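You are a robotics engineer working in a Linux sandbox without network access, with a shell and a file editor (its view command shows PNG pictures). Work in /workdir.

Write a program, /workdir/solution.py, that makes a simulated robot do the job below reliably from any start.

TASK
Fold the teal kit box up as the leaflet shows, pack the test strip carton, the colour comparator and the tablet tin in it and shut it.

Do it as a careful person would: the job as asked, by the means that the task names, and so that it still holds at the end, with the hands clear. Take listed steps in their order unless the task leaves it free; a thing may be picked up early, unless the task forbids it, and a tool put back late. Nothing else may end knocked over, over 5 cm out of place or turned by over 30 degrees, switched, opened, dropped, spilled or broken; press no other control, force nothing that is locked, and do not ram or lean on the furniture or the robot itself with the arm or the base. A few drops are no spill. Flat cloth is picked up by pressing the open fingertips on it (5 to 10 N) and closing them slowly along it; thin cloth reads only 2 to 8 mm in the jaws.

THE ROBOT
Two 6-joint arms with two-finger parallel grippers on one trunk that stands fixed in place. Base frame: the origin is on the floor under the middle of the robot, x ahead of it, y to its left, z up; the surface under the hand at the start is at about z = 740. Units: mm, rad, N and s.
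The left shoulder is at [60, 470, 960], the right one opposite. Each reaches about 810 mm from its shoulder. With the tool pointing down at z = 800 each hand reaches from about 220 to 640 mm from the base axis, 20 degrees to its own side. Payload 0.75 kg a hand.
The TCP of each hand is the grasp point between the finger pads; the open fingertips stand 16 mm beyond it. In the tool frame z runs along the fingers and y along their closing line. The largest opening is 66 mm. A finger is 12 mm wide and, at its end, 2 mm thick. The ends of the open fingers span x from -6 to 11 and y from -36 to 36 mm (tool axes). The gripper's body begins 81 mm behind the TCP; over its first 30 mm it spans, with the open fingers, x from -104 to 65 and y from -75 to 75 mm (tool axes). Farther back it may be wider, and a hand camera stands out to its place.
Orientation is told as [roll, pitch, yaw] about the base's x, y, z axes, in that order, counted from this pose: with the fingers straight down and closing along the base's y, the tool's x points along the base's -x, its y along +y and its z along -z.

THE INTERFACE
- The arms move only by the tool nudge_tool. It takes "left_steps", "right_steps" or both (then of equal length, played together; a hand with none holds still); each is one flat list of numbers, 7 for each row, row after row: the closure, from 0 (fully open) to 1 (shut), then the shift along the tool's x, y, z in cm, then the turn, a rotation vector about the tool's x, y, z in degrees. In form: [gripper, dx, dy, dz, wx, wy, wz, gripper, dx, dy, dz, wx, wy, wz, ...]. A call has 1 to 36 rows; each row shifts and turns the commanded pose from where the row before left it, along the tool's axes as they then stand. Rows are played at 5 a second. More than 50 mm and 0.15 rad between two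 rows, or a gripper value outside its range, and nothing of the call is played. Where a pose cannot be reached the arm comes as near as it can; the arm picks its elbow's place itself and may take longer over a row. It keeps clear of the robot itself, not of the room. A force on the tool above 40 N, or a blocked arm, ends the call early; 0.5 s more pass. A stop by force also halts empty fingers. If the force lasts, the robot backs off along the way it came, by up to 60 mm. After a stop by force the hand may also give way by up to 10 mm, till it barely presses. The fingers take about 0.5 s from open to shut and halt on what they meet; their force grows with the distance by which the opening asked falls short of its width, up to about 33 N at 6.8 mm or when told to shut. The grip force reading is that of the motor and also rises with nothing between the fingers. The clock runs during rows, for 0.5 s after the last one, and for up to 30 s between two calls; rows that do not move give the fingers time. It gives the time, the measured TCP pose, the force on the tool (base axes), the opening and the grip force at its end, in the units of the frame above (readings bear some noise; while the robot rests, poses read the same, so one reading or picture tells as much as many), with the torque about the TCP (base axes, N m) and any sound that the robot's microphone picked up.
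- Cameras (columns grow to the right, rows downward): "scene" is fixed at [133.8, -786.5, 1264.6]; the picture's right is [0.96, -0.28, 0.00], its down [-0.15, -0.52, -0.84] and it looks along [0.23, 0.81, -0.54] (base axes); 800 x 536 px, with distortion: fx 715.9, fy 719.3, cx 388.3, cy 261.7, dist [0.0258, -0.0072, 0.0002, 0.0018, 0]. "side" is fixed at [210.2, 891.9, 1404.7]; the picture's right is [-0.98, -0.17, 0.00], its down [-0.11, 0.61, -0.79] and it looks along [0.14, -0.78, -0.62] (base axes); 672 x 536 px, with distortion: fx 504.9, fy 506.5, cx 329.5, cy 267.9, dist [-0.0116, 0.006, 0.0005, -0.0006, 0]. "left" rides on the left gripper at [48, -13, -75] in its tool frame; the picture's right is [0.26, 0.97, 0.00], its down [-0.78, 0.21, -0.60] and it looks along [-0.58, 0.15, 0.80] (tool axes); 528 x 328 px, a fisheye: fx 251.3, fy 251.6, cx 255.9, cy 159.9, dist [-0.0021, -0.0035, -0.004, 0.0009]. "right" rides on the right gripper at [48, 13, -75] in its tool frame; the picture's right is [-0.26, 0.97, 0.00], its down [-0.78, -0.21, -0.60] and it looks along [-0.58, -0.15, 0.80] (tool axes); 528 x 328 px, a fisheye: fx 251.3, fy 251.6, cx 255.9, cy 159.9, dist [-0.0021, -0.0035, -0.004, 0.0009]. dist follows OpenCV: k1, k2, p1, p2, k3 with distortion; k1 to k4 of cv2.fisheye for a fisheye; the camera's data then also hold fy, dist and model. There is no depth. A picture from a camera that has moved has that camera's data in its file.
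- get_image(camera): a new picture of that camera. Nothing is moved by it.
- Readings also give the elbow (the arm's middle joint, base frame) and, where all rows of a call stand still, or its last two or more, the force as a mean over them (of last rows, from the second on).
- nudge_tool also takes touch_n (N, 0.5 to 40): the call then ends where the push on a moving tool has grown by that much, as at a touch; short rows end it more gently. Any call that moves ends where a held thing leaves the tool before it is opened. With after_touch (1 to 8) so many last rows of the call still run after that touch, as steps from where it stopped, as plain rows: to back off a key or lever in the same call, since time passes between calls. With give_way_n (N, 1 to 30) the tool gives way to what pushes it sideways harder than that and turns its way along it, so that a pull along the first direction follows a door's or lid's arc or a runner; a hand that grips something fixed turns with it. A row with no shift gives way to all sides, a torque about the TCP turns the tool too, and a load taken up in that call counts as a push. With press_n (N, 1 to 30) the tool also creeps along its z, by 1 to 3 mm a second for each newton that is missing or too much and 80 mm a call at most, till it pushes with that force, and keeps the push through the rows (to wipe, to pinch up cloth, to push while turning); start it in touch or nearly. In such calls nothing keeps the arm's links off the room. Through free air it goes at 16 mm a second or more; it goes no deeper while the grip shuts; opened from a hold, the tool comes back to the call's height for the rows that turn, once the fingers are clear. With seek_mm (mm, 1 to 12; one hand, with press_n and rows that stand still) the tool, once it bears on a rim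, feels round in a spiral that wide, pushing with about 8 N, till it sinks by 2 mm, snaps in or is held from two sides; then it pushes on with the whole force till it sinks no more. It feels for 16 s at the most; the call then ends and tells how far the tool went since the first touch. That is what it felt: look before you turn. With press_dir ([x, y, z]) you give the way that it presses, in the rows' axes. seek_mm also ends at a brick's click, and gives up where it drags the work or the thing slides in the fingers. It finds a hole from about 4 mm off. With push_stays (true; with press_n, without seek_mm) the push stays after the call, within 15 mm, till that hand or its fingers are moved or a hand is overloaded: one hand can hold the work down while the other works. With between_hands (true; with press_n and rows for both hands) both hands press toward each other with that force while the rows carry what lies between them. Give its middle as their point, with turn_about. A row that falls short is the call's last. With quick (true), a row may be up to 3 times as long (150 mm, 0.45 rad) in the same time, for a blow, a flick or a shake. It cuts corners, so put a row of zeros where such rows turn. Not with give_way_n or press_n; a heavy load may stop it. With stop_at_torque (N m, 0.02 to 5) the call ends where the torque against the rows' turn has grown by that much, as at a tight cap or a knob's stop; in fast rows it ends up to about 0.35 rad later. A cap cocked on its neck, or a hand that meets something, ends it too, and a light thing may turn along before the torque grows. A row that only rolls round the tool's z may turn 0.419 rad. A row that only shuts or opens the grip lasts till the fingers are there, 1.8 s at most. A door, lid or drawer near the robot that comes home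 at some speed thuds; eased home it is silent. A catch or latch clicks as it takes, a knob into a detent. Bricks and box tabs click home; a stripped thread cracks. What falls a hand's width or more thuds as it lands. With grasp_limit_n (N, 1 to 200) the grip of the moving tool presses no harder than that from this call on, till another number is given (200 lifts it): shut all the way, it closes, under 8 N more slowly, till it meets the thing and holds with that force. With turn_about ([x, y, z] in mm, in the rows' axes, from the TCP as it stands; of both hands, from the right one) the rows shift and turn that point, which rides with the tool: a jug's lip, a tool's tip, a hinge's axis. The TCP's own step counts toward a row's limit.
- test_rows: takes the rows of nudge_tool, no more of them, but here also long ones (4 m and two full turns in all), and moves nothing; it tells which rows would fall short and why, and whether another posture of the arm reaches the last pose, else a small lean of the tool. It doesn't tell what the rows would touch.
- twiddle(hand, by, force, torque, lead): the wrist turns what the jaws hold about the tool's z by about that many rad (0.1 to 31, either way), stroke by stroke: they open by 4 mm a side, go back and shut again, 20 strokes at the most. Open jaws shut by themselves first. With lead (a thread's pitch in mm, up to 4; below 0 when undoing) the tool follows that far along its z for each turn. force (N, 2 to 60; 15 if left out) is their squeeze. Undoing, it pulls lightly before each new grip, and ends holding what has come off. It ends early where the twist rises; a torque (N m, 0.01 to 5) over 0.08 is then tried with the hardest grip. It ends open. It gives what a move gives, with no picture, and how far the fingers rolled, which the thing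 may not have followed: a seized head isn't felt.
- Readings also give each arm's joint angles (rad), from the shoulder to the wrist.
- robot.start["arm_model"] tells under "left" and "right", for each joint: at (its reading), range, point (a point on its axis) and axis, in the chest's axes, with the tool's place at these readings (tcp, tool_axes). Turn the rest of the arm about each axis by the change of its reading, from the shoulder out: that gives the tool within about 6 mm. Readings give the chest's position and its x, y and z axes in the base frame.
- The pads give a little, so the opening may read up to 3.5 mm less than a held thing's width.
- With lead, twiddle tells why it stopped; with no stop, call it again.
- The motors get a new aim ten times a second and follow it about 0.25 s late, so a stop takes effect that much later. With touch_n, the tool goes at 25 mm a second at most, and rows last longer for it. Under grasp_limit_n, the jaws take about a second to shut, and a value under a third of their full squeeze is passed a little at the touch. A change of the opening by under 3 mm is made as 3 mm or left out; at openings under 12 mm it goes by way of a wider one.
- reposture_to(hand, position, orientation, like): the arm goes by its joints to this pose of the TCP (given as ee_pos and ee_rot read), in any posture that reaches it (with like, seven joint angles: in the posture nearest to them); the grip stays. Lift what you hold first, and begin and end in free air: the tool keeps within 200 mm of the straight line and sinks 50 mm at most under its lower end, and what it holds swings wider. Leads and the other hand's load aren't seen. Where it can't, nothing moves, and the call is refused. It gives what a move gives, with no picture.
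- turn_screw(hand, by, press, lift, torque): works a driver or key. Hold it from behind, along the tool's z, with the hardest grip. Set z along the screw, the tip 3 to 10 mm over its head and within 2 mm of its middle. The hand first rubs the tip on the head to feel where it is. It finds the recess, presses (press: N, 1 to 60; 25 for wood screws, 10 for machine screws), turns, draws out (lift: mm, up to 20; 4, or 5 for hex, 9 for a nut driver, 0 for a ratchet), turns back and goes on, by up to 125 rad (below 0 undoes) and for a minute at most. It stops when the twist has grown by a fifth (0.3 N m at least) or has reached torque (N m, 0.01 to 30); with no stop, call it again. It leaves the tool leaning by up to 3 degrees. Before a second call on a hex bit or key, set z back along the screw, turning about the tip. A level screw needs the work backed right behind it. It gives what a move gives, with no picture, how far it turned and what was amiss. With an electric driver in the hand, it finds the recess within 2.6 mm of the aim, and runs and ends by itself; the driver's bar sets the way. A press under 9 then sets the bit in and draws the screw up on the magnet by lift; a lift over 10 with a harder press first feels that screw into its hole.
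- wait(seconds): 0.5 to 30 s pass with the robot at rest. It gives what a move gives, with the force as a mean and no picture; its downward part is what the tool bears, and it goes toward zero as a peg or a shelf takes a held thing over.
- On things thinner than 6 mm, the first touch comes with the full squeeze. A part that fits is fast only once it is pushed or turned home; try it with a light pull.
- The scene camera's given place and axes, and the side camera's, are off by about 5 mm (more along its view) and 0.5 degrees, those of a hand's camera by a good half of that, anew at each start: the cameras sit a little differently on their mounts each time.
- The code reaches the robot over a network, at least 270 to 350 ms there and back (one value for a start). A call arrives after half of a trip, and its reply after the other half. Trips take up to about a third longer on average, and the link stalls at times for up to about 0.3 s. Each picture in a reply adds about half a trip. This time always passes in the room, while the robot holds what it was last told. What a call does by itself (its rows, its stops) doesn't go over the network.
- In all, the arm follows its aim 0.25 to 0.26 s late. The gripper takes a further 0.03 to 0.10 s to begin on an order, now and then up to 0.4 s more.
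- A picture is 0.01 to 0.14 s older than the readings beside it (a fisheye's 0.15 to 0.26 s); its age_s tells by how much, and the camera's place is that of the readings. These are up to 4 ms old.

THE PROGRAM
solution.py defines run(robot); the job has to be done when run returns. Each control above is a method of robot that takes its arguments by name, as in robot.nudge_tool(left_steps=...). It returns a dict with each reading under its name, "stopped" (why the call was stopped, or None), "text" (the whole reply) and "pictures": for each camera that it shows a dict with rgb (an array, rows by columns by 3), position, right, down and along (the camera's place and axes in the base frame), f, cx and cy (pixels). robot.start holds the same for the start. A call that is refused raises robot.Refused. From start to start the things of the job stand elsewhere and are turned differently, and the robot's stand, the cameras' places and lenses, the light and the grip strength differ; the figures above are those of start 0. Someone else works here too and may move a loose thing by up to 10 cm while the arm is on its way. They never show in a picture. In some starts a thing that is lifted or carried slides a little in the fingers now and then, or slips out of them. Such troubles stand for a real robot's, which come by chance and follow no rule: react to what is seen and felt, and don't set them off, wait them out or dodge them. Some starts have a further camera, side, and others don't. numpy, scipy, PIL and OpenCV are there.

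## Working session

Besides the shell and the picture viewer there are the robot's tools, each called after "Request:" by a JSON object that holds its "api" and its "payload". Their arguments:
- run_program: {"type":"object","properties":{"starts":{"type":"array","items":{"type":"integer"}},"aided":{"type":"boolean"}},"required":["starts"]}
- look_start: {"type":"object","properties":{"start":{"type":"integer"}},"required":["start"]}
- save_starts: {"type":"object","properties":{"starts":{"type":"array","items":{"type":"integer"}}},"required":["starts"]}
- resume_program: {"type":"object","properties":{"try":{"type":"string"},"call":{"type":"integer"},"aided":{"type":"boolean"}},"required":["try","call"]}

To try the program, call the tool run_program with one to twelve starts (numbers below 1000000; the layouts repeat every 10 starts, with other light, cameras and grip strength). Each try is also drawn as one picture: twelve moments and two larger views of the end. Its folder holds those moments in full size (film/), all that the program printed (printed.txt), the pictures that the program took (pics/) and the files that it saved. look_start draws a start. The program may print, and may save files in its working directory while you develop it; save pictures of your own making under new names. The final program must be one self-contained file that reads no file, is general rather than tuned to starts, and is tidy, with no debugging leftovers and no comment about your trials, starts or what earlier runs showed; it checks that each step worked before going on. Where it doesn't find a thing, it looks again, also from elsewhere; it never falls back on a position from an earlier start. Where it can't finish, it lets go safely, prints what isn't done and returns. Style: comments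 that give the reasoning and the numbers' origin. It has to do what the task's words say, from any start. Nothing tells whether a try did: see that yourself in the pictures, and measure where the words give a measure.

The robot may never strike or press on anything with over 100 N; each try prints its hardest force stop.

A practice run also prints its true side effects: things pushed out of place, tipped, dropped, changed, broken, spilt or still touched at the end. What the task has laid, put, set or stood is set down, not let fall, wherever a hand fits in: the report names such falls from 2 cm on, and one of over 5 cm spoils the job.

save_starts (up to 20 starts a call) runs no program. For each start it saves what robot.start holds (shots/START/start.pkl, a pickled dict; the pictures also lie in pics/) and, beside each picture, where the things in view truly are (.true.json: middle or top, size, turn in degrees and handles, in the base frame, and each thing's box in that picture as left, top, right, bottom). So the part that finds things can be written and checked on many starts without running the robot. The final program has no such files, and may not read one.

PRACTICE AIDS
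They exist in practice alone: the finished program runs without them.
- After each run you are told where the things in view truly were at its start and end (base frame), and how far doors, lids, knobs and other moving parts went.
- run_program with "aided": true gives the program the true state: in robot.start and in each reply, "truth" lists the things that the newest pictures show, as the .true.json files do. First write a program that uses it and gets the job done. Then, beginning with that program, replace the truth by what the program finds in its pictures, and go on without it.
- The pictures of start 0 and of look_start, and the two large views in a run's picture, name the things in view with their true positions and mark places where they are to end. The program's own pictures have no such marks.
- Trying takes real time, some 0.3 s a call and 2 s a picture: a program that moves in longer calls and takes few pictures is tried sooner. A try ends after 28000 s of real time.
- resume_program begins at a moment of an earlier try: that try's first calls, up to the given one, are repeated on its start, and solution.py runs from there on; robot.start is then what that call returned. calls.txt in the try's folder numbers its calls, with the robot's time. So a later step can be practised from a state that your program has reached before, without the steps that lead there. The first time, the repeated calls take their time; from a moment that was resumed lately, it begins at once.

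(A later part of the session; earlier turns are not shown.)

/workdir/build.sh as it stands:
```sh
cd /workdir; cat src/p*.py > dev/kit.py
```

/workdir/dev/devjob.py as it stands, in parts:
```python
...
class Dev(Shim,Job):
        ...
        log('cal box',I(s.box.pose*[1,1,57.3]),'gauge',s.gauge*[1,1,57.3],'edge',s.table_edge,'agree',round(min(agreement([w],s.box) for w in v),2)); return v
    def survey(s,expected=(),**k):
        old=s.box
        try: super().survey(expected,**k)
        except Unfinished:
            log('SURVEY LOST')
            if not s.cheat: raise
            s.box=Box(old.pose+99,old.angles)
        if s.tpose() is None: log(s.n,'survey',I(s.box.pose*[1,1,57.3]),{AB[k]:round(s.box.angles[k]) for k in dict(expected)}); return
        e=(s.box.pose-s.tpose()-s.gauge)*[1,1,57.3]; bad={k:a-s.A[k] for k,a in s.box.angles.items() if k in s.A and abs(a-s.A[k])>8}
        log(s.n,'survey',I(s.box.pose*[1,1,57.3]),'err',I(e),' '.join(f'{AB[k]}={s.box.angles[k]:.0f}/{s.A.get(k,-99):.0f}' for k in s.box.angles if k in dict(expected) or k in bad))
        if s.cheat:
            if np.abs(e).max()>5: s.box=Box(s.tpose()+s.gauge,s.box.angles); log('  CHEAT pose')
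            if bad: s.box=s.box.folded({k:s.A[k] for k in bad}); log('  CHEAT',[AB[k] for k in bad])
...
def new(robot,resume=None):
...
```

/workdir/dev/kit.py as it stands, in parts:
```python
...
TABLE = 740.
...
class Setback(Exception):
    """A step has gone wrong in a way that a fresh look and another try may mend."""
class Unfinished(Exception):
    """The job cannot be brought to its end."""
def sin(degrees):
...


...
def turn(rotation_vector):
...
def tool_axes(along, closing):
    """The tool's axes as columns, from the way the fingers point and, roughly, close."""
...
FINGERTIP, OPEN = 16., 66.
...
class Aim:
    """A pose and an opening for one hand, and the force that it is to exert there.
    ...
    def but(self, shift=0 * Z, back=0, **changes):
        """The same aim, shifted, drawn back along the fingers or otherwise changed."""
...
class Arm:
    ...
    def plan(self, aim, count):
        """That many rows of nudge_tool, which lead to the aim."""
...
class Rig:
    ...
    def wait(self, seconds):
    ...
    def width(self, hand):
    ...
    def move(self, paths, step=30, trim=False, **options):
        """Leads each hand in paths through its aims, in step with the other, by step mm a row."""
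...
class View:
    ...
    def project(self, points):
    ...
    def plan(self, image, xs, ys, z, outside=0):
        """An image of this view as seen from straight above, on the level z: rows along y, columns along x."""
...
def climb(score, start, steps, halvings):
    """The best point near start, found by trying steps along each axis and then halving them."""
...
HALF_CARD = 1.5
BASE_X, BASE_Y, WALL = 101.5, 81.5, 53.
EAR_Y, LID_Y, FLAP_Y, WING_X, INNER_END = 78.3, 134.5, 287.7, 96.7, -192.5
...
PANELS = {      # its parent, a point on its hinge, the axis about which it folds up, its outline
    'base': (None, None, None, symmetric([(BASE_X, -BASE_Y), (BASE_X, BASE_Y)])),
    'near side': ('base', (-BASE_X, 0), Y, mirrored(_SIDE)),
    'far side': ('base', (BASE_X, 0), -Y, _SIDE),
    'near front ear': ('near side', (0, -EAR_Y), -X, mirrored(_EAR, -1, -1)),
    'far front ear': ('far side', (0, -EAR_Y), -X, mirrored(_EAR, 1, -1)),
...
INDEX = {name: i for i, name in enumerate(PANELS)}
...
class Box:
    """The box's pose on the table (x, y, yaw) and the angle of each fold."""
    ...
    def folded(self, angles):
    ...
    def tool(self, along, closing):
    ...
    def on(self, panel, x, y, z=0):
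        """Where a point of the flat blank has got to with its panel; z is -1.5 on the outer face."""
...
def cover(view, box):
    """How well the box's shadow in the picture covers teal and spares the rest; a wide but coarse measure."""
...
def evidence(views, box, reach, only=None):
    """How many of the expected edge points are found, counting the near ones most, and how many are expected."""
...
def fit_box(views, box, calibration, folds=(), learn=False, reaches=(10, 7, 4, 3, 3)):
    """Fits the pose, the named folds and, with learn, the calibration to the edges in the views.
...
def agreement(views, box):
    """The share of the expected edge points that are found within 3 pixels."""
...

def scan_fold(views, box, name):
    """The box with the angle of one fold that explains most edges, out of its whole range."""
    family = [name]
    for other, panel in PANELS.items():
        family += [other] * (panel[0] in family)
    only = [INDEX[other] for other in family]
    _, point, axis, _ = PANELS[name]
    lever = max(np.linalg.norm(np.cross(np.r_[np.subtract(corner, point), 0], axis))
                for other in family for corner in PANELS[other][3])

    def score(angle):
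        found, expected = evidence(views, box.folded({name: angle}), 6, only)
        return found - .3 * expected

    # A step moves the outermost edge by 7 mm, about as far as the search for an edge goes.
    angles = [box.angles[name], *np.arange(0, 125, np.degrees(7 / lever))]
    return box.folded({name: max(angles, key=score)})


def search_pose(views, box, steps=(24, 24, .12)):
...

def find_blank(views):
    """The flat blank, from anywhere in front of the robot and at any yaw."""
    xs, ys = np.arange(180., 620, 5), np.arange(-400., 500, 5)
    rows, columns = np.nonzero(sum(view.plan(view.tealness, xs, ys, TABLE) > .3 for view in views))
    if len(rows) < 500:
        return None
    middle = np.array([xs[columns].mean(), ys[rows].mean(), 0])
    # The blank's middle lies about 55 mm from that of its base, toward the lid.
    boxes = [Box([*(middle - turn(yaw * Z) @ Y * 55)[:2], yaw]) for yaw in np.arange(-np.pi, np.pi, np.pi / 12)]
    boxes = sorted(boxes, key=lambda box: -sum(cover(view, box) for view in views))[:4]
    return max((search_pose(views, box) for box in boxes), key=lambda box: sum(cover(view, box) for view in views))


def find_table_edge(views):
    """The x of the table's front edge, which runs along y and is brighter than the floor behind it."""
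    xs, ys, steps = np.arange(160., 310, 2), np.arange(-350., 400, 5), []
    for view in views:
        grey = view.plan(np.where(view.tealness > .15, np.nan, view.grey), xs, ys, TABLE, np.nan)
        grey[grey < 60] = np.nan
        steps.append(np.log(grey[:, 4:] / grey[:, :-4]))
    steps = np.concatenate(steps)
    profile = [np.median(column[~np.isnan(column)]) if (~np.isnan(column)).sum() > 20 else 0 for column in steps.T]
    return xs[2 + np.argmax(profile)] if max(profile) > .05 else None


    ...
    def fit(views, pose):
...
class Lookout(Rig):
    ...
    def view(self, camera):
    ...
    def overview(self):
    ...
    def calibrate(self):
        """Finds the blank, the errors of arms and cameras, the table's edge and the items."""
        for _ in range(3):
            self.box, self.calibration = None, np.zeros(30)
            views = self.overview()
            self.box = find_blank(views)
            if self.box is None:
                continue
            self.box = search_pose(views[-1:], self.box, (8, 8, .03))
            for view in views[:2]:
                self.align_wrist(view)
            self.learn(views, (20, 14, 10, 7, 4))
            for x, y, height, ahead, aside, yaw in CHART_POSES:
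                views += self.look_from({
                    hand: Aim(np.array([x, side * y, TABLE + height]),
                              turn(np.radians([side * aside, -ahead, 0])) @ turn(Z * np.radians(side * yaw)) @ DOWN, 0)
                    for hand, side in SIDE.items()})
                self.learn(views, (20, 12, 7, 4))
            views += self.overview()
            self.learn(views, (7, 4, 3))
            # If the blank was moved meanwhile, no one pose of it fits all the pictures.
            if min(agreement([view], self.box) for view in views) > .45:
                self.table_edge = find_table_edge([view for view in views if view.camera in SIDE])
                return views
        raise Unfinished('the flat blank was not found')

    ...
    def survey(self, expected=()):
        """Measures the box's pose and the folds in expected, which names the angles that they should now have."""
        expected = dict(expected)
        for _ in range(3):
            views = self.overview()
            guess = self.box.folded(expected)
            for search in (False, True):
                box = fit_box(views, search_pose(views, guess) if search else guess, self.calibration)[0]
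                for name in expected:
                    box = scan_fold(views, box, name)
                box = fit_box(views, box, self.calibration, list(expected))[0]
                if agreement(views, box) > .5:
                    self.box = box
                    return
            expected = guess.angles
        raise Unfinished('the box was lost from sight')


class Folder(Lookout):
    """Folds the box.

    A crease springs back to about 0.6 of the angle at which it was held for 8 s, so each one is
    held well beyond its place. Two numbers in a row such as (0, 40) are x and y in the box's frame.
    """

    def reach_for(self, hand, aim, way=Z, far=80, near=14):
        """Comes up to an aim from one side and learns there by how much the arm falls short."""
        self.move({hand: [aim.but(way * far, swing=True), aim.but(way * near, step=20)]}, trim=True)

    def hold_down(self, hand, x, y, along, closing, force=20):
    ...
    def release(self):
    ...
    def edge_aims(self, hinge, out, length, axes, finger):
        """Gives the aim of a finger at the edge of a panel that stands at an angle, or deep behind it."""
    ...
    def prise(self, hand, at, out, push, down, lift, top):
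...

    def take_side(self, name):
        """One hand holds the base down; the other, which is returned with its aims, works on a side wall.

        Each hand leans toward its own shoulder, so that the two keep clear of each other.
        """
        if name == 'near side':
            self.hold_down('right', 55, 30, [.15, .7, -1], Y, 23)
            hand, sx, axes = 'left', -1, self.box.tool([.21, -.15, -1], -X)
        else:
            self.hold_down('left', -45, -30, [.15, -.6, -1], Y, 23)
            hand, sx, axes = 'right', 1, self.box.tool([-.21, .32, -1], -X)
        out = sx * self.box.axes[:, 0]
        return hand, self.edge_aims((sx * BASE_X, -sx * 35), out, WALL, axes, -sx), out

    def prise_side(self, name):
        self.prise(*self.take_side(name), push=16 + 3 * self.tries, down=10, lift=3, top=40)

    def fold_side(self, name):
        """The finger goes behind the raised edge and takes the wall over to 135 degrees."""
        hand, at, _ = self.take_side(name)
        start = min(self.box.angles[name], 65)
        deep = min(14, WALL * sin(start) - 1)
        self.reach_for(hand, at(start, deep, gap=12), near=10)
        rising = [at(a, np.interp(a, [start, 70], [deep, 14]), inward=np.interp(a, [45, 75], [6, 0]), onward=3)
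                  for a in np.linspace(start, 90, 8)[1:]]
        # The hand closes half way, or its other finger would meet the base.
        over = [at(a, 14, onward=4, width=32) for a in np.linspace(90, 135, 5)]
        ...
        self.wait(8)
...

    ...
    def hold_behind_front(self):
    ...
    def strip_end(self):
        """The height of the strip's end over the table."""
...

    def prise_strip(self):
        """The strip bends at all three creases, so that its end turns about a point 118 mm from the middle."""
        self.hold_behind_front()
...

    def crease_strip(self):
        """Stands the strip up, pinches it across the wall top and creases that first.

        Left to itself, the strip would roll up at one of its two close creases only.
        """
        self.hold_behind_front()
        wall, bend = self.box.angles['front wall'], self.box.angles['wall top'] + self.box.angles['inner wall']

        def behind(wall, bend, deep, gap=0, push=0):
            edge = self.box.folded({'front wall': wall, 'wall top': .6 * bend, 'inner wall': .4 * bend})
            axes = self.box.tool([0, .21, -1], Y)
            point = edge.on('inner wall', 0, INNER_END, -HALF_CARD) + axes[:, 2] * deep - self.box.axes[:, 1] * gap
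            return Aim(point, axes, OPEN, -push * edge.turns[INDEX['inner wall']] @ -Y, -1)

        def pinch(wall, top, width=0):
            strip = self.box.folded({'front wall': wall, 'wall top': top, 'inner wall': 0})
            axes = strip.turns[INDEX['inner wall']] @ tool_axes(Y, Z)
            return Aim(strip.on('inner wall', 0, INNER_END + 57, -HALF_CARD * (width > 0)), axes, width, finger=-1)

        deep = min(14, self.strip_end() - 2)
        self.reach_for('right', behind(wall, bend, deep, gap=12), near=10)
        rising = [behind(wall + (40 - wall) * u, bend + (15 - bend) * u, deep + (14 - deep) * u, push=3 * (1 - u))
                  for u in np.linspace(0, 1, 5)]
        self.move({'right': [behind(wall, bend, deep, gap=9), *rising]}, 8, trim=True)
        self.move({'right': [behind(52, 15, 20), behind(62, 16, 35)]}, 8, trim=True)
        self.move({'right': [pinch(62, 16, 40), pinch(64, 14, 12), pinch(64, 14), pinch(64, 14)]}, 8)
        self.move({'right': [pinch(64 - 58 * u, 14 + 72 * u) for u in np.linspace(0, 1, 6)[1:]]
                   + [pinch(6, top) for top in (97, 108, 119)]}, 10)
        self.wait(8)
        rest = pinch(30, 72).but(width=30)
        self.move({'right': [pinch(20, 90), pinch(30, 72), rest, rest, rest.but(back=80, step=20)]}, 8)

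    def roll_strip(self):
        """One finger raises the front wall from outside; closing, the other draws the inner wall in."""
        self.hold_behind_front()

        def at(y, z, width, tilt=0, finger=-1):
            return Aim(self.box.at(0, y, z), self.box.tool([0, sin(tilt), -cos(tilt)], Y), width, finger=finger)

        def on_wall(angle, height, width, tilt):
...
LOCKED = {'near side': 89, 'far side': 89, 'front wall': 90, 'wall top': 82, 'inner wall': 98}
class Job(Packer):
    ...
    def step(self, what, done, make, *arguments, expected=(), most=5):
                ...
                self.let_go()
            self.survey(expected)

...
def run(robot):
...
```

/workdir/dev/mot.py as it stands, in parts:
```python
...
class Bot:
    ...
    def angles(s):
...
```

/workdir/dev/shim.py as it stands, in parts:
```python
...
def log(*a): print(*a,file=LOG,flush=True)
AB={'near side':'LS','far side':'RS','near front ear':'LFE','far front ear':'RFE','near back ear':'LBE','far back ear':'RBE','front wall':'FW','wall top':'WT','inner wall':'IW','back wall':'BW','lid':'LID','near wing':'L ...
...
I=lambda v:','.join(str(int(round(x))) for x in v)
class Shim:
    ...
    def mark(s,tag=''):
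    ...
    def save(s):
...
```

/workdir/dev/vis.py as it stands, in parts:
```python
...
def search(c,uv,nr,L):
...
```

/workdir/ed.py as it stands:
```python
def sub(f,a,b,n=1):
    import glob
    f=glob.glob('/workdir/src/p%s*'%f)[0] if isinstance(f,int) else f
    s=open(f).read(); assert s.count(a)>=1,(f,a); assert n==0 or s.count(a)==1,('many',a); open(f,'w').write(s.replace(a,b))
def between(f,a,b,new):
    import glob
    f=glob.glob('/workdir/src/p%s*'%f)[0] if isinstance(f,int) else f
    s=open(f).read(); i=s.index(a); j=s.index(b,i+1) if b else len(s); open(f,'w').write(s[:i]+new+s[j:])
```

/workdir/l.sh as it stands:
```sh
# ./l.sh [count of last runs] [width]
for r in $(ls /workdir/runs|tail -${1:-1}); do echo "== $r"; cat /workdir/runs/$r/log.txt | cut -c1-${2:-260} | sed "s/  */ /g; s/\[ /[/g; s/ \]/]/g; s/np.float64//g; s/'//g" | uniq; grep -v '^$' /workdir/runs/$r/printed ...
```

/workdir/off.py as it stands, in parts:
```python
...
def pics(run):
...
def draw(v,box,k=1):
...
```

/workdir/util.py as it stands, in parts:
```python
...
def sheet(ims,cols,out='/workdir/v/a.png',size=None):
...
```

```bash
cd /workdir; python3 - <<'E'
from ed import *
between(3,'def scan_fold(','def find_table_edge',
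'''def merit(views, box, reach, only=None):
    """Edges found speak for a box, and edges missed against it; so does teal that it covers or leaves bare."""
    found, expected = evidence(views, box, reach, only)
    return found - .3 * expected + .1 * sum(cover(view, box) for view in views)


def scan_fold(views, box, name):
    """The box with the angle of one fold that fits best, out of its whole range."""
    family = [name]
    for other, panel in PANELS.items():
        family += [other] * (panel[0] in family)
    _, point, axis, _ = PANELS[name]
    lever = max(np.linalg.norm(np.cross(np.r_[np.subtract(corner, point), 0], axis))
                for other in family for corner in PANELS[other][3])

    def score(angle):       # a fold that no picture shows stays as it was
        return (merit(views, box.folded({name: angle}), 6, [INDEX[other] for other in family])
                - .05 * abs(angle - box.angles[name]))

    # A step moves the outermost edge by 7 mm, about as far as the search for an edge goes.
    return box.folded({name: max([box.angles[name], *np.arange(0, 120, np.degrees(7 / lever))], key=score)})


def search_box(views, box, folds=(), steps=(24, 24, .12)):
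    """The pose and the angles of the named folds, near those of the box, at which it covers the teal best."""
    def varied(values):
        return Box(values[:3], box.angles | dict(zip(folds, values[3:])))

    start = np.r_[box.pose, [box.angles[name] for name in folds]]
    return varied(climb(lambda values: sum(cover(view, varied(values)) for view in views) - np.abs(values - start)[3:].sum(),
                        start, np.r_[steps, [16] * len(folds)], 3)[0])


def find_box(views, angles=()):
    """The box with these folds, from anywhere in front of the robot and at any yaw."""
    def covers(box):
        return sum(cover(view, box) for view in views)

    xs, ys = np.arange(180., 620, 5), np.arange(-400., 500, 5)
    rows, columns = np.nonzero(sum(view.plan(view.tealness, xs, ys, TABLE) > .3 for view in views))
    if len(rows) < 500:
        return None
    middle = np.array([xs[columns].mean(), ys[rows].mean(), 0])
    # The middle of all the card lies up to 60 mm from that of the base, toward the lid.
    boxes = [Box([*(middle - turn(yaw * Z) @ Y * 55)[:2], yaw], angles) for yaw in np.arange(-np.pi, np.pi, np.pi / 12)]
    return max((search_box(views, box) for box in sorted(boxes, key=covers)[-4:]), key=covers)


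def measure_box(views, guesses, folds, calibration):
    """The box that fits the views best, fitted from each guess. The folds are free, the other angles are the guess's."""
    def fitted(box):
        box = fit_box(views, box, calibration)[0]
        for name in folds:
            box = scan_fold(views, box, name)
        box = fit_box(views, box, calibration, folds)[0]
        return merit(views, box, 3), agreement(views, box), box

    fits = [fitted(guesses[0]), *(fitted(search_box(views, guess, folds)) for guess in guesses)]
    if max(fit[1] for fit in fits) < .6:
        fits += [fitted(search_box(views, box, folds)) for box in (find_box(views, guess.angles) for guess in guesses) if box]
    _, share, box = max(fits, key=lambda fit: fit[0])
    return box if share > .5 else None


''')
sub(4,'find_blank(views)','find_box(views)')
sub(4,'search_pose(views[-1:], self.box, (8, 8, .03))','search_box(views[-1:], self.box, steps=(8, 8, .03))')
between(4,'        expected = dict(expected)\n        for _ in range(3):',None,
'''        expected = dict(expected)
        for _ in range(3):
            box = measure_box(self.overview(), [self.box.folded(expected), self.box], list(expected), self.calibration)
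            if box:
                self.box = box
                return
        raise Unfinished('the box was lost from sight')
''')
E
sh build.sh
cat > sv.py <<'E'
"""re-run the surveys of recorded runs offline"""
from off import *
import re,time
from multiprocessing import Pool
BA={v:k for k,v in AB.items()}
NOM=dict(LS=80,RS=80,RFE=90,LFE=90,RBE=90,LBE=90,BW=39,LID=0,LW=85,RW=85,FL=65)
def one(run):
    P=pics(run); out=[]; g=None
    for l in open(run+'/log.txt'):
        if 'gauge' in l: g=np.array([float(x) for x in re.search(r'gauge \[(.*?)\]',l)[1].split()])
        m=re.match(r'(\d+) survey',l)
        if not m and 'LOST' not in l: continue
        n=int(m[1]) if m else P[-1]['n']; ps=[p for p in P if n-3<p['n']<=n]; A=ps[-1]['A']; t=ps[-1]['T']['teal kit box']
        if m: keys=[k for k in re.findall(r'(\w+)=',l) if not(k=='FL' and A['flap']<0)]
        old=Box(*ps[0]['box']); old=old.folded({k:A[k] for k in old.angles if k in A and AB[k] not in keys and abs(A[k]-old.angles[k])>12})
        prev=[p for p in P if p['n']<=n-3][-1]['A']; old=old.folded({BA[k]:prev.get(BA[k],0) for k in keys})
        if 'FW' in keys: e=dict(FW=1,WT=7,IW=8) if old.angles['inner wall']<3 else dict(FW=27,WT=61,IW=7) if 'LS' not in keys else dict(LS=89,RS=89,FW=90,WT=82,IW=98)
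        elif 'FL' in keys and old.angles['flap']>30: e=dict(BW=90,LID=90,FL=90)
        else: e={k:(22 if k in('LS','RS') and old.angles[BA[k]]<5 else NOM[k]) for k in keys}
        e={BA[k]:a for k,a in e.items()}; V=[p['view']() for p in ps]; t0=time.process_time()
        b=measure_box(V,[old.folded(e),old],list(e),ps[0]['cal']); dt=time.process_time()-t0
        if b is None: out.append(f'{n} LOST'); continue
        er=(b.pose-[*t['centre'][:2],np.radians(t['yaw'])])*[1,1,57.3]-(g if g is not None else 0)
        bad=[k for k in e if abs(b.angles[k]-A[k])>5]; ag=agreement(V,b)
        if bad or np.abs(er).max()>(2.5 if g is not None else 10) or ag<.7: out.append(f'{n} err {I(er)} ag={ag:.2f} '+' '.join(f'{AB[k]}={b.angles[k]:.0f}/{A[k]:.0f}' for k in e)+f' t={dt:.1f}')
    return run.split('/')[-1],out
with Pool(2) as p:
    for r,o in p.imap(one,[r for a in sys.argv[1:] for r in sorted(glob.glob(f'/workdir/runs/{a}*'))]): print('==',r,*o,sep='\n')
E
time OMP_NUM_THREADS=1 OPENBLAS_NUM_THREADS=1 python3 sv.py 042
```

```text
==
042_start0
192 err 1,0,0 ag=0.87 FW=2/0 WT=2/1 IW=10/17 t=1.4
206 err 0,0,0 ag=0.87 FW=5/7 WT=21/3 IW=36/53 t=1.5
234 err 1,-1,0 ag=0.88 LS=82/81 RS=81/80 FW=53/52 WT=2/34 IW=104/71 t=2.2
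260 err 1,-1,0 ag=0.89 LS=82/81 RS=80/80 FW=52/52 WT=8/34 IW=99/72 t=2.0
286 err 1,-1,0 ag=0.89 LS=82/81 RS=81/80 FW=53/52 WT=1/34 IW=108/72 t=1.9
316 err 1,0,0 ag=0.89 LS=81/81 RS=81/80 FW=53/52 WT=4/34 IW=100/72 t=1.8
342 err 1,0,0 ag=0.88 LS=82/81 RS=81/80 FW=53/52 WT=6/34 IW=100/72 t=1.8
==
042_start1
214 err 0,-1,0 ag=0.87 FW=-1/0 WT=16/6 IW=2/10 t=1.5
259 err 0,1,0 ag=0.89 LS=88/89 RS=90/89 FW=86/90 WT=81/80 IW=28/99 t=2.2
270 err 0,0,0 ag=0.85 LS=88/89 RS=90/89 FW=87/90 WT=78/81 IW=14/98 t=2.1
282 err 0,0,0 ag=0.87 LS=90/89 RS=89/89 FW=83/90 WT=75/82 IW=113/98 t=2.1
==
042_start7
254 err 0,0,0 ag=0.87 FW=6/6 WT=53/44 IW=6/14 t=1.5
284 err 1,0,0 ag=0.83 LS=82/82 RS=84/82 FW=93/52 WT=107/49 IW=108/63 t=2.0
310 err 0,1,0 ag=0.90 LS=88/88 RS=90/88 FW=87/90 WT=80/73 IW=41/106 t=1.9
321 err 0,1,1 ag=0.88 LS=89/88 RS=90/88 FW=86/90 WT=74/74 IW=115/105 t=1.9
334 err -1,0,0 ag=0.90 LS=90/88 RS=88/88 FW=84/90 WT=76/75 IW=112/104 t=1.9
394 err -1,0,1 ag=0.87 BW=37/37 LID=-0/-0 FL=59/64 t=2.6
485 err 1,0,0 ag=0.91 BW=90/88 LID=88/92 FL=104/88 t=2.4
==
042_start8
214 err -1,-1,0 ag=0.83 FW=1/0 WT=15/10 IW=2/10 t=1.4
228 err 0,-1,0 ag=0.86 FW=29/25 WT=32/62 IW=35/9 t=1.4
257 err 0,-2,0 ag=0.80 LS=88/89 RS=90/89 FW=132/90 WT=102/80 IW=85/99 t=1.8
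401 err 0,-1,0 ag=0.75 BW=33/41 LID=28/19 FL=81/87 t=2.6
real	1m4.835s
user	2m0.948s
sys	0m0.631s
```

```bash
cd /workdir; cat > t1.py <<'E'
from off import *
ims=[]
for run,n in (('042_start7',284),('042_start8',257)):
    P=pics('/workdir/runs/'+run); ps=[p for p in P if n-3<p['n']<=n]; A=ps[-1]['A']; V=[p['view']() for p in ps]
    b=fit_box(V,Box(ps[0]['box'][0],{k:a for k,a in A.items()}),ps[0]['cal'])[0]
    for nm,c in (('true',b),('lock',b.folded(dict(LOCKED))),('132',b.folded({'front wall':132,'wall top':102,'inner wall':85}))):
        print(run,nm,round(merit(V,c,3)),[(round(evidence([v],c,3)[0]),evidence([v],c,3)[1],cover(v,c)) for v in V])
    for v in V:
        im=draw(v,b,2); px=v.project(b.at(0,-60,30))*2; x,y=int(np.clip(px[0]-260,0,im.shape[1]-520)),int(np.clip(px[1]-180,0,im.shape[0]-360)); ims.append(im[y:y+360,x:x+520])
sheet(ims,3)
E
python3 t1.py
```

```text
042_start7 true 1089 [(114, 136, np.int64(2649)), (48, 56, np.int64(986)), (266, 333, np.int64(4546))]
042_start7 lock 1006 [(90, 129, np.int64(2682)), (10, 91, np.int64(814)), (276, 382, np.int64(4604))]
042_start7 132 1019 [(114, 136, np.int64(2649)), (28, 180, np.int64(780)), (283, 352, np.int64(4515))]
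042_start8 true 662 [(111, 128, np.int64(2651)), (71, 79, np.int64(483)), (242, 311, np.int64(794))]
042_start8 lock 661 [(110, 128, np.int64(2651)), (71, 79, np.int64(483)), (242, 311, np.int64(794))]
042_start8 132 692 [(111, 128, np.int64(2651)), (115, 166, np.int64(479)), (263, 333, np.int64(794))]
```

View /workdir/v/a.png

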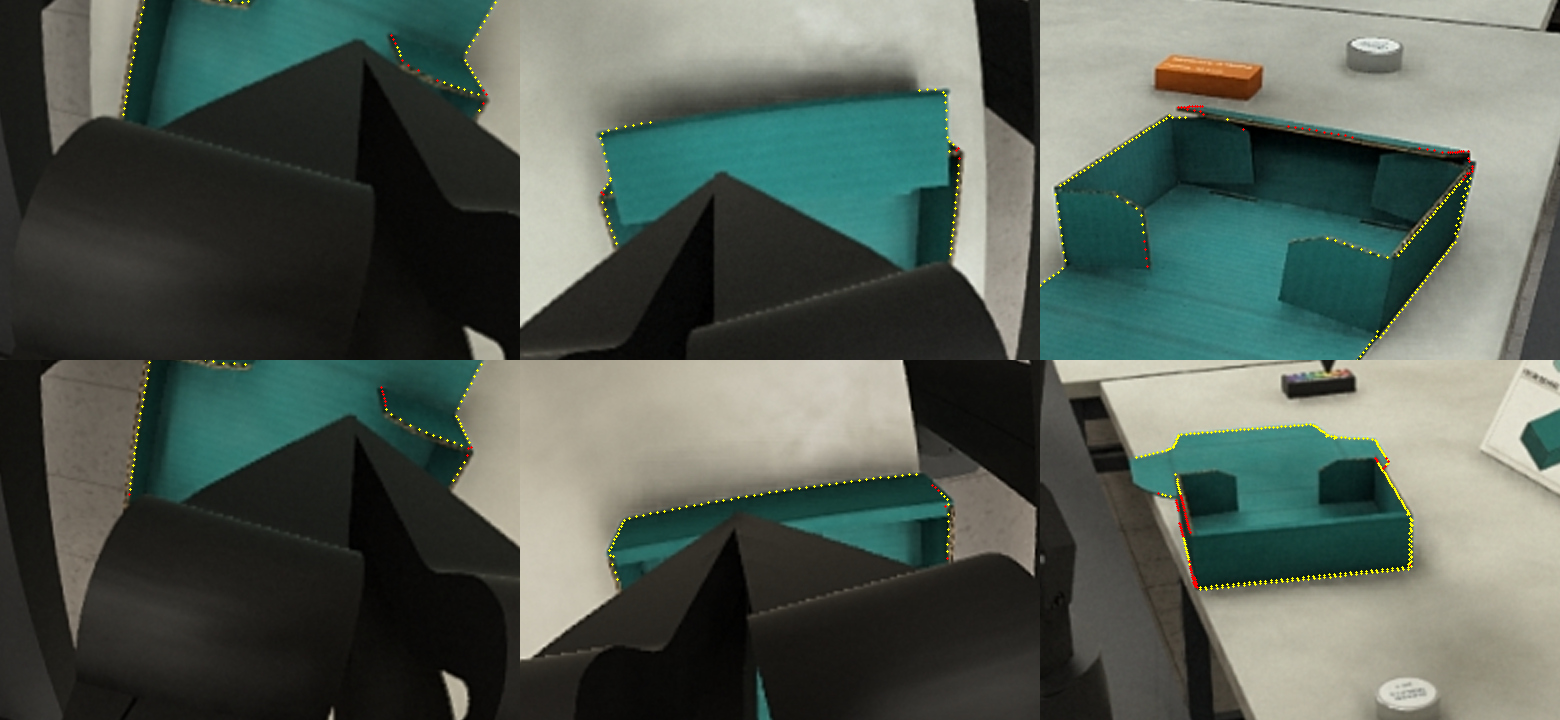

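```bash
cd /workdir; python3 - <<'E'
from ed import *
sub(3,"""*np.arange(0, 120, np.degrees(7 / lever))], key=score)})""","""*np.arange(0, most, np.degrees(7 / lever))], key=score)})""")
sub(3,"""    # A step moves the outermost edge by 7 mm""","""    most = 92 if PANELS[name][0] == 'base' else 112     # the walls stop each other
    # A step moves the outermost edge by 7 mm""")
between(4,'    def survey(',None,
'''    def survey(self, *outcomes):
        """Measures the box's pose and some of its folds. Each outcome names angles that these may now have."""
        guesses = [*(self.box.folded(outcome) for outcome in outcomes), self.box]
        folds = [name for name in PANELS if any(name in outcome for outcome in outcomes)]
        for _ in range(3):
            box = measure_box(self.overview(), guesses, folds, self.calibration)
            if box:
                self.box = box
                return
        raise Unfinished('the box was lost from sight')
''')
between(5,'    def take_side(','    def fold_side(',
'''    def take_side(self, name):
        """One hand holds the base down; the other, which is returned with its aims, works on a side wall.

        The first leans away, to leave room. The second hardly leans along the edge, or only a corner
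        of its fingertip would bear on the card.
        """
        if name == 'near side':
            self.hold_down('right', 55, 30, [.15, .7, -1], Y, 23)
            hand, sx, y = 'left', -1, 35
        else:
            self.hold_down('left', -25, -45, [.15, -.6, -1], Y, 23)
            hand, sx, y = 'right', 1, -50
        out, axes = sx * self.box.axes[:, 0], self.box.tool([-.21 * sx, .08 * sx, -1], -X)
        return hand, self.edge_aims((sx * BASE_X, y), out, WALL, axes, -sx), out

    def prise_side(self, name):
        self.prise(*self.take_side(name), push=16 + 2 * self.tries, down=10, lift=3, top=40)

''')
between(5,'    def crease_strip(','    def roll_strip(',
'''    def crease_strip(self):
        """Stands the strip up, pinches it across the wall top and creases that first.

        Left to itself, the strip would roll up at just one of its creases, whichever gives first.
        So the fingers take it between them like a fork, and straighten it as they slide down it.
        """
        self.hold_behind_front()

        def fork(wall, top, inner, deep, width):
            strip = self.box.folded(dict(zip(STRIP, (wall, top, inner))))
            return Aim(strip.on('inner wall', 0, INNER_END + deep, -HALF_CARD * (width > 0)),
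                       strip.turns[INDEX['inner wall']] @ tool_axes(Y, Z), width, finger=-1)

        def pinch(wall, top, width=0):
            return fork(wall, top, 0, 57, width)

        # The fingers slope by 47 degrees at least, which keeps the gripper off the table.
        wall = max(5, self.box.angles['front wall'])
        bend = max(47 - wall, self.bend())
        first = fork(wall, 0, bend, 20, OPEN)
        end = self.box.on('inner wall', 0, INNER_END, -HALF_CARD)
        under = Aim(end, first.axes, OPEN, finger=-1).but(back=-min(20, (self.strip_end() - 1) / sin(wall + bend)))
        out = -self.box.axes[:, 1]
        self.reach_for('right', under.but(out * 30), near=10)
        self.move({'right': [under.but(out * 30), under.but(out * 4), under.but(Z * 3), first]}, 6, trim=True)
        self.move({'right': [fork(wall, 0, bend, 20, width) for width in (30, 10, 10)]
                   + [fork(wall + (62 - wall) * u, 16 * u, bend * (1 - u), 20 + 22 * u, 10) for u in np.linspace(0, 1, 5)[1:]]},
                  8, trim=True)
        self.move({'right': [pinch(62, 16, 10), pinch(64, 14), pinch(64, 14), pinch(64, 14)]}, 6)
        if not 1 < self.width('right') < 4:
            raise Setback('the inner wall is not between the fingers')
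        self.move({'right': [pinch(64 - 58 * u, 14 + 72 * u) for u in np.linspace(0, 1, 6)[1:]]
                   + [pinch(6, top) for top in (97, 108, 119)]}, 10)
        self.wait(8)
        self.creased = True
        rest = pinch(30, 72).but(width=30)
        self.move({'right': [pinch(20, 90), pinch(30, 72), rest, rest, rest.but(back=80, step=20)]}, 8)

''')
sub(5,'''    def prise_strip(self):''','''    def bend(self):
        """The two close creases' angles together; pictures cannot tell them apart."""
        return self.box.angles['wall top'] + self.box.angles['inner wall']

    def prise_strip(self):''')
sub(5,'''

class Folder(''','''

STRIP = ('front wall', 'wall top', 'inner wall')


class Folder(''')
sub('/workdir/dev/devjob.py','def survey(s,expected=(),**k):\n        old=s.box\n        try: super().survey(expected,**k)','def survey(s,*outs):\n        old=s.box; expected={k:0 for o in outs for k in o}\n        try: super().survey(*outs)')
sub(7,'self.survey(expected)','self.survey(*expected)')
E
sh build.sh
cat > solution.py <<'E'
import sys; sys.path.insert(0,'/workdir/dev')
from devjob import *
def run(robot):
    s=new(robot,('042_start0',179)); s.verbose=0
    try:
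        s.prise_strip(); s.release(); s.survey({'front wall':1,'wall top':7,'inner wall':8}); s.mark(); s.verbose=2
        s.crease_strip(); s.verbose=0; s.release(); s.survey(dict(zip(STRIP,(27,61,7)))); s.mark(); s.verbose=1
        s.roll_strip(); s.release(); s.survey(LOCKED,dict(zip(STRIP,(52,50,62)))); s.mark()
    finally: s.save()
E
```

```text
(no output)
```

Request:
{"api": "resume_program", "payload": {"try": "042_start0", "call": 179, "aided": true}}

```text
start 0: the program crashed; ended at 669 s after 19 calls; force stops 0; side effects: kit box is still touched; kit box inner is still touched; picture: runs/049_start0/film.png
truly, at the start (base frame, mm): teal kit box middle [334.0, 2.0, 741.0], turned -17.0 degrees; test strip carton middle [312.0, -346.0, 750.0], turned 74.0 degrees; teal kit box inside top [334.0, 4.0, 743.0], turned -17.0 degrees; colour comparator middle [425.0, 517.0, 751.0], turned 155.0 degrees; tablet tin middle [423.0, -353.0, 750.0], turned -89.0 degrees; teal kit box lid middle [395.0, 204.0, 741.0], turned to 0.0 degrees (shut 90.0, open 0.0); teal kit box back wall middle [365.0, 106.0, 741.0], turned to -0.0 degrees (shut 90.0, open 0.0); teal kit box left lid wing middle [284.0, 242.0, 741.0], turned to 0.0 degrees (shut 90.0, open 0.0); teal kit box right lid wing middle [509.0, 173.0, 741.0], turned to 0.0 degrees (shut 90.0, open 0.0); teal kit box lid flap middle [424.0, 298.0, 741.0], turned to 0.0 degrees (shut 90.0, open 0.0); teal kit box left back ear middle [243.0, 143.0, 741.0], turned to 0.0 degrees (shut 90.0, open 0.0); teal kit box right back ear middle [487.0, 68.0, 741.0], turned to 0.0 degrees (shut 90.0, open 0.0); teal kit box wall top middle [293.0, -130.0, 741.0], turned to -0.0 degrees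 (shut 90.0, open 0.0); teal kit box inner wall middle [284.0, -158.0, 741.0], turned to -0.0 degrees (shut 90.0, open 0.0); teal kit box front wall middle [302.0, -101.0, 741.0], turned to -0.0 degrees (shut 90.0, open 0.0); teal kit box left side middle [211.0, 40.0, 741.0], turned to 0.0 degrees (shut 90.0, open 0.0)
truly, at the end (base frame, mm): teal kit box middle [371.0, -1.0, 741.0], turned -8.0 degrees; test strip carton middle [312.0, -346.0, 750.0], turned 74.0 degrees; teal kit box inside top [371.0, 1.0, 743.0], turned -8.0 degrees; colour comparator middle [425.0, 517.0, 751.0], turned 155.0 degrees; tablet tin middle [423.0, -353.0, 750.0], turned -89.0 degrees; teal kit box inner wall middle [354.0, -122.0, 786.0], turned to 55.9 degrees (shut 90.0, open 0.0); teal kit box wall top middle [352.0, -133.0, 761.0], turned to 45.7 degrees (shut 90.0, open 0.0); teal kit box front wall middle [356.0, -107.0, 750.0], turned to 17.5 degrees (shut 90.0, open 0.0); teal kit box back wall middle [386.0, 107.0, 741.0], turned to 0.1 degrees (shut 90.0, open 0.0); teal kit box right back ear middle [458.0, 67.0, 773.0], turned to 89.5 degrees (shut 90.0, open 0.0); teal kit box left back ear middle [306.0, 89.0, 772.0], turned to 86.9 degrees (shut 90.0, open 0.0); teal kit box left front ear middle [284.0, -68.0, 772.0], turned to 88.3 degrees (shut 90.0, open 0.0); teal kit box right front ear middle [437.0, -89.0, 773.0], turned to 89.7 degrees (shut 90.0, open 0.0); teal kit box right side middle [476.0, -15.0, 768.0], turned to 79.9 degrees (shut 90.0, open 0.0); teal kit box left side middle [266.0, 14.0, 768.0], turned to 80.7 degrees (shut 90.0, open 0.0); teal kit box lid middle [400.0, 209.0, 742.0], turned to -0.1 degrees (shut 90.0, open 0.0)
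truly, parts that move: teal kit box lid turns from 90 (shut) to 0 (open) degrees: 0 at the start, -0.3 to 0 on the way, -0.1 at the end; teal kit box back wall turns from 90 (shut) to 0 (open) degrees: -0 at the start, -0 to 0.2 on the way, 0.1 at the end; teal kit box left lid wing turns from 90 (shut) to 0 (open) degrees: 0 at the start, 0 to 0.2 on the way, 0.2 at the end; teal kit box right lid wing turns from 90 (shut) to 0 (open) degrees: 0 at the start, 0 to 0.3 on the way, 0.3 at the end; teal kit box lid flap turns from 90 (shut) to 0 (open) degrees: 0 at the start, 0 to 0 on the way, 0 at the end; teal kit box left back ear turns from 90 (shut) to 0 (open) degrees: 0 at the start, 0 to 87 on the way, 86.9 at the end; teal kit box right back ear turns from 90 (shut) to 0 (open) degrees: 0 at the start, 0 to 89.6 on the way, 89.5 at the end; teal kit box wall top turns from 90 (shut) to 0 (open) degrees: -0 at the start, -0 to 45.7 on the way, 45.7 at the end
Traceback (most recent call last):
  File "solution.py", line 7, in run
    s.crease_strip(); s.verbose=0; s.release(); s.survey(dict(zip(STRIP,(27,61,7)))); s.mark(); s.verbose=1
    ~~~~~~~~~~~~~~^^
  File "/workdir/dev/kit.py", line 1060, in crease_strip
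    raise Setback('the inner wall is not between the fingers')
kit.Setback: the inner wall is not between the fingers
```

```bash
cd /workdir; ./l.sh 1
```

```text
== 049_start0
192 survey 371,2,-8 err 1,0,0 FW=1/0 WT=6/1 IW=14/22
192 MARK t=638
193 reach_for:891 l p=1,41,18 e=1,1,1 w=0 
194 hold_down:897 l p=3,39,4 e=3,-1,1 w=0 
195 reach_for:891 r p=1,-178,40 e=1,3,1 w=66 
196 crease_strip:1054 r p=2,-142,51 e=2,-3,0 w=66 WT=5 IW=30 FW=7
197 crease_strip:1055 r p=2,-115,65 e=2,-8,0 w=12 WT=17 IW=56 FW=37
198 crease_strip:1058 r p=4,-114,48 e=4,-9,-2 w=15 WT=45 FW=18 box=[371,-1,741,-8,0]
cpu 2 calls 198
    ~~~~~~~~~~~~~~^^
  File "/workdir/dev/kit.py", line 1060, in crease_strip
    raise Setback('the inner wall is not between the fingers')
kit.Setback: the inner wall is not between the fingers
```

```bash
cd /workdir; python3 - <<'E'
from ed import *
between(5,'    def crease_strip(','    def roll_strip(',
'''    def crease_strip(self):
        """Stands the strip up by its end, then pinches it across the wall top and creases that.

        Left to itself, the strip would roll up at just one of its three creases, whichever gives first.
        """
        self.hold_behind_front()

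        def pinch(wall, top, width=0, inner=0, deep=57):
            strip = self.box.folded(dict(zip(STRIP, (wall, top, inner))))
            return Aim(strip.on('inner wall', 0, INNER_END + deep, -HALF_CARD * (width > 0)),
                       strip.turns[INDEX['inner wall']] @ tool_axes(Y, Z), width, finger=-1)

        def check():
            if not 1 < self.width('right') < 4:
                raise Setback('the inner wall is not between the fingers')

        # The fingers slope by 47 degrees at least, which keeps the gripper off the table.
        wall = max(5, self.box.angles['front wall'])
        bend = max(47 - wall, self.bend())
        end = Aim(self.box.on('inner wall', 0, INNER_END, -HALF_CARD), pinch(wall, bend).axes, OPEN, finger=-1)
        under, out = end.but(back=-min(20, (self.strip_end() - 1) / sin(wall + bend))), -self.box.axes[:, 1]
        self.reach_for('right', under.but(out * 30), near=10)
        self.move({'right': [under.but(out * 30), under.but(out * 4), under.but(Z * 3), pinch(wall, 0, OPEN, bend, 20)]}, 6, trim=True)
        self.move({'right': [pinch(wall, 0, width, bend, 20) for width in (30, 10, 0, 0, 0)]}, 8)
        check()
        rising = [pinch(wall + (72 - wall) * u, 0, 0, bend * (1 - u), 20) for u in np.linspace(0, 1, 6)[1:]]
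        self.move({'right': [aim.but(force=-3 * aim.axes[:, 2]) for aim in rising]}, 8)
        self.wait(6)
        self.move({'right': [pinch(62, 10, width, 0, deep) for width, deep in ((0, 20), (12, 20), (12, 20), (12, 42))]}, 8, trim=True)
        self.move({'right': [pinch(62, 14, 12), pinch(64, 14), pinch(64, 14), pinch(64, 14)]}, 6)
        check()
        self.move({'right': [pinch(64 - 58 * u, 14 + 72 * u) for u in np.linspace(0, 1, 6)[1:]]
                   + [pinch(6, top) for top in (97, 108, 119)]}, 10)
        self.wait(8)
        self.creased = True
        rest = pinch(30, 72).but(width=30)
        self.move({'right': [pinch(20, 90), pinch(30, 72), rest, rest, rest.but(back=80, step=20)]}, 8)

''')
E
sh build.sh
cat > solution.py <<'E'
import sys; sys.path.insert(0,'/workdir/dev')
from devjob import *
def run(robot):
    s=new(robot,('049_start0',192)); s.verbose=2
    try:
        s.crease_strip(); s.verbose=0; s.release(); s.survey(dict(zip(STRIP,(27,61,7)))); s.mark(); s.verbose=1
        s.roll_strip(); s.release(); s.survey(LOCKED,dict(zip(STRIP,(52,50,62)))); s.mark()
    except Setback as e: log(e)
    finally: s.save()
E
```

```text
(no output)
```

Request:
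{"api": "resume_program", "payload": {"try": "049_start0", "call": 192, "aided": true}}

```text
start 0: the program ran to its end; ended at 803 s after 49 calls; force stops 0; side effects: none; picture: runs/050_start0/film.png
truly, at the start (base frame, mm): teal kit box middle [334.0, 2.0, 741.0], turned -17.0 degrees; test strip carton middle [312.0, -346.0, 750.0], turned 74.0 degrees; teal kit box inside top [334.0, 4.0, 743.0], turned -17.0 degrees; colour comparator middle [425.0, 517.0, 751.0], turned 155.0 degrees; tablet tin middle [423.0, -353.0, 750.0], turned -89.0 degrees; teal kit box lid middle [395.0, 204.0, 741.0], turned to 0.0 degrees (shut 90.0, open 0.0); teal kit box back wall middle [365.0, 106.0, 741.0], turned to -0.0 degrees (shut 90.0, open 0.0); teal kit box left lid wing middle [284.0, 242.0, 741.0], turned to 0.0 degrees (shut 90.0, open 0.0); teal kit box right lid wing middle [509.0, 173.0, 741.0], turned to 0.0 degrees (shut 90.0, open 0.0); teal kit box lid flap middle [424.0, 298.0, 741.0], turned to 0.0 degrees (shut 90.0, open 0.0); teal kit box left back ear middle [243.0, 143.0, 741.0], turned to 0.0 degrees (shut 90.0, open 0.0); teal kit box right back ear middle [487.0, 68.0, 741.0], turned to 0.0 degrees (shut 90.0, open 0.0); teal kit box wall top middle [293.0, -130.0, 741.0], turned to -0.0 degrees (shut 90.0, open 0.0); teal kit box inner wall middle [284.0, -158.0, 741.0], turned to -0.0 degrees (shut 90.0, open 0.0); teal kit box front wall middle [302.0, -101.0, 741.0], turned to -0.0 degrees (shut 90.0, open 0.0); teal kit box left side middle [211.0, 40.0, 741.0], turned to 0.0 degrees (shut 90.0, open 0.0)
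truly, at the end (base frame, mm): teal kit box middle [368.0, 1.0, 741.0], turned -9.0 degrees; test strip carton middle [312.0, -346.0, 750.0], turned 74.0 degrees; teal kit box inside top [368.0, 3.0, 743.0], turned -9.0 degrees; colour comparator middle [425.0, 517.0, 751.0], turned 155.0 degrees; tablet tin middle [423.0, -353.0, 750.0], turned -89.0 degrees; teal kit box wall top middle [356.0, -77.0, 795.0], turned to 78.8 degrees (shut 90.0, open 0.0); teal kit box front wall middle [355.0, -80.0, 768.0], turned to 89.6 degrees (shut 90.0, open 0.0); teal kit box inner wall middle [356.0, -73.0, 770.0], turned to 100.3 degrees (shut 90.0, open 0.0); teal kit box right front ear middle [428.0, -87.0, 769.0], turned to 89.6 degrees (shut 90.0, open 0.0); teal kit box left back ear middle [307.0, 91.0, 769.0], turned to 86.7 degrees (shut 90.0, open 0.0); teal kit box left front ear middle [284.0, -66.0, 769.0], turned to 89.6 degrees (shut 90.0, open 0.0); teal kit box right back ear middle [451.0, 68.0, 769.0], turned to 89.3 degrees (shut 90.0, open 0.0); teal kit box back wall middle [384.0, 108.0, 741.0], turned to 0.0 degrees (shut 90.0, open 0.0); teal kit box lid middle [399.0, 210.0, 741.0], turned to -0.0 degrees (shut 90.0, open 0.0); teal kit box left lid wing middle [283.0, 231.0, 742.0], turned to 0.2 degrees (shut 90.0, open 0.0); teal kit box left side middle [267.0, 16.0, 768.0], turned to 88.7 degrees (shut 90.0, open 0.0)
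truly, parts that move: teal kit box lid turns from 90 (shut) to 0 (open) degrees: 0 at the start, -0.3 to 0 on the way, -0 at the end; teal kit box back wall turns from 90 (shut) to 0 (open) degrees: -0 at the start, -0 to 1.2 on the way, 0 at the end; teal kit box left lid wing turns from 90 (shut) to 0 (open) degrees: 0 at the start, 0 to 0.2 on the way, 0.2 at the end; teal kit box right lid wing turns from 90 (shut) to 0 (open) degrees: 0 at the start, 0 to 0.3 on the way, 0.3 at the end; teal kit box lid flap turns from 90 (shut) to 0 (open) degrees: 0 at the start, 0 to 0 on the way, 0 at the end; teal kit box left back ear turns from 90 (shut) to 0 (open) degrees: 0 at the start, 0 to 87 on the way, 86.7 at the end; teal kit box right back ear turns from 90 (shut) to 0 (open) degrees: 0 at the start, 0 to 89.6 on the way, 89.3 at the end; teal kit box wall top turns from 90 (shut) to 0 (open) degrees: -0 at the start, -1.2 to 95.6 on the way, 78.8 at the end
```

```bash
cd /workdir; ./l.sh 1
```

```text
== 050_start0
193 reach_for:891 l p=1,40,17 e=1,0,0 w=0 
194 hold_down:897 l p=1,40,4 e=1,0,1 w=0 
195 reach_for:891 r p=1,-179,40 e=1,3,2 w=66 
196 crease_strip:1052 r p=2,-141,50 e=2,-2,-1 w=66 WT=6 IW=30 FW=6
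197 crease_strip:1053 r p=-2,-159,31 e=-2,3,1 w=2 FW=8
198 crease_strip:1056 r p=-2,-113,86 e=-2,-3,-2 w=2 WT=-1 IW=9 FW=66
200 crease_strip:1058 r p=6,-108,71 e=6,-1,6 w=13 WT=6 IW=28 FW=58
201 crease_strip:1059 r p=5,-105,55 e=5,-1,5 w=2 WT=1 IW=12 FW=67
202 crease_strip:1061 r p=5,-135,7 e=5,-1,-1 w=3 WT=93 IW=35 FW=-0
204 crease_strip:1066 r p=-1,-108,102 e=-1,3,-5 w=30 WT=54 IW=23 FW=18
209 survey 372,1,-8 err 0,0,0 FW=17/18 WT=62/54 IW=15/23
209 MARK t=706
213 roll_strip:1086 r p=2,-89,48 e=2,-3,-2 w=66 FW=43
214 roll_strip:1086 r p=2,-76,68 e=2,-3,-1 w=66 FW=71
215 roll_strip:1086 r p=-3,-70,73 e=-3,1,1 w=66 FW=84 RFE=92
216 roll_strip:1086 r p=2,-68,56 e=2,1,2 w=66 WT=52
217 STOP stopped in row 15 (right hand): the held thing left the tool; the commanded pose is now the measured
218 move:279 l p=3,41,4 e=3,1,1 w=0 WT=60 IW=33 FW=89 LS=84 RFE=101 RS=84 LFE=100 box=[371,1,741,-8,0]
219 STOP stopped in row 15 (right hand): the held thing left the tool; the commanded pose is now the measured
220 move:279 l p=3,41,4 e=3,1,1 w=0 WT=85 IW=49 LS=89 RFE=89 RS=89 LFE=89
221 move:282 r p=4,-69,24 e=4,6,6 w=20 WT=96 IW=65
222 roll_strip:1091 r p=4,-70,24 e=4,7,8 w=18 WT=90 IW=72
224 roll_strip:1096 r p=3,-69,25 e=3,2,3 w=30 WT=86 IW=66
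225 roll_strip:1097 r p=0,-70,15 e=0,0,0 w=30 WT=89 IW=71
226 roll_strip:1091 r p=-2,-75,15 e=-2,2,-1 w=8 WT=71 IW=110
230 roll_strip:1101 r p=-2,-76,15 e=-2,1,-1 w=9 WT=73 IW=108
232 roll_strip:1101 r p=-2,-76,15 e=-2,1,-1 w=9 WT=75 IW=105
234 roll_strip:1101 r p=-3,-76,14 e=-3,1,-2 w=9 WT=78 IW=103
236 roll_strip:1105 r p=-4,-80,90 e=-4,-3,-6 w=36 IW=100
237 release:907 l p=-14,103,92 e=-2,1,-3 w=0 box=[368,1,741,-9,0]
241 survey 372,5,-8 err 0,1,0 LS=89/89 RS=89/89 FW=87/90 WT=96/79 IW=92/100
241 MARK t=801
cpu 5 calls 241
```

```bash
cd /workdir; cat > solution.py <<'E'
import sys; sys.path.insert(0,'/workdir/dev')
from devjob import *
def run(robot):
    s=new(robot,('050_start0',241)); s.verbose=2
    try:
        top=Aim(s.box.at(0,-76,57),s.box.tool(-Z,-X),50)
        s.reach_for('right',top,near=10)
        for f in (0,5,10,15,20,25):
            s.move({'right':[top.but(force=-f*Z)]*3},4); log('  f',f,{k:round(s.A[k],1) for k in STRIP})
            if s.clicks: break
        s.move({'right':[top,top.but(Z*10),top.but(Z*60,step=30)]},4); log({k:round(s.A[k],1) for k in STRIP})
    except Setback as e: log(e)
    finally: s.save()
E
```

```text
(no output)
```

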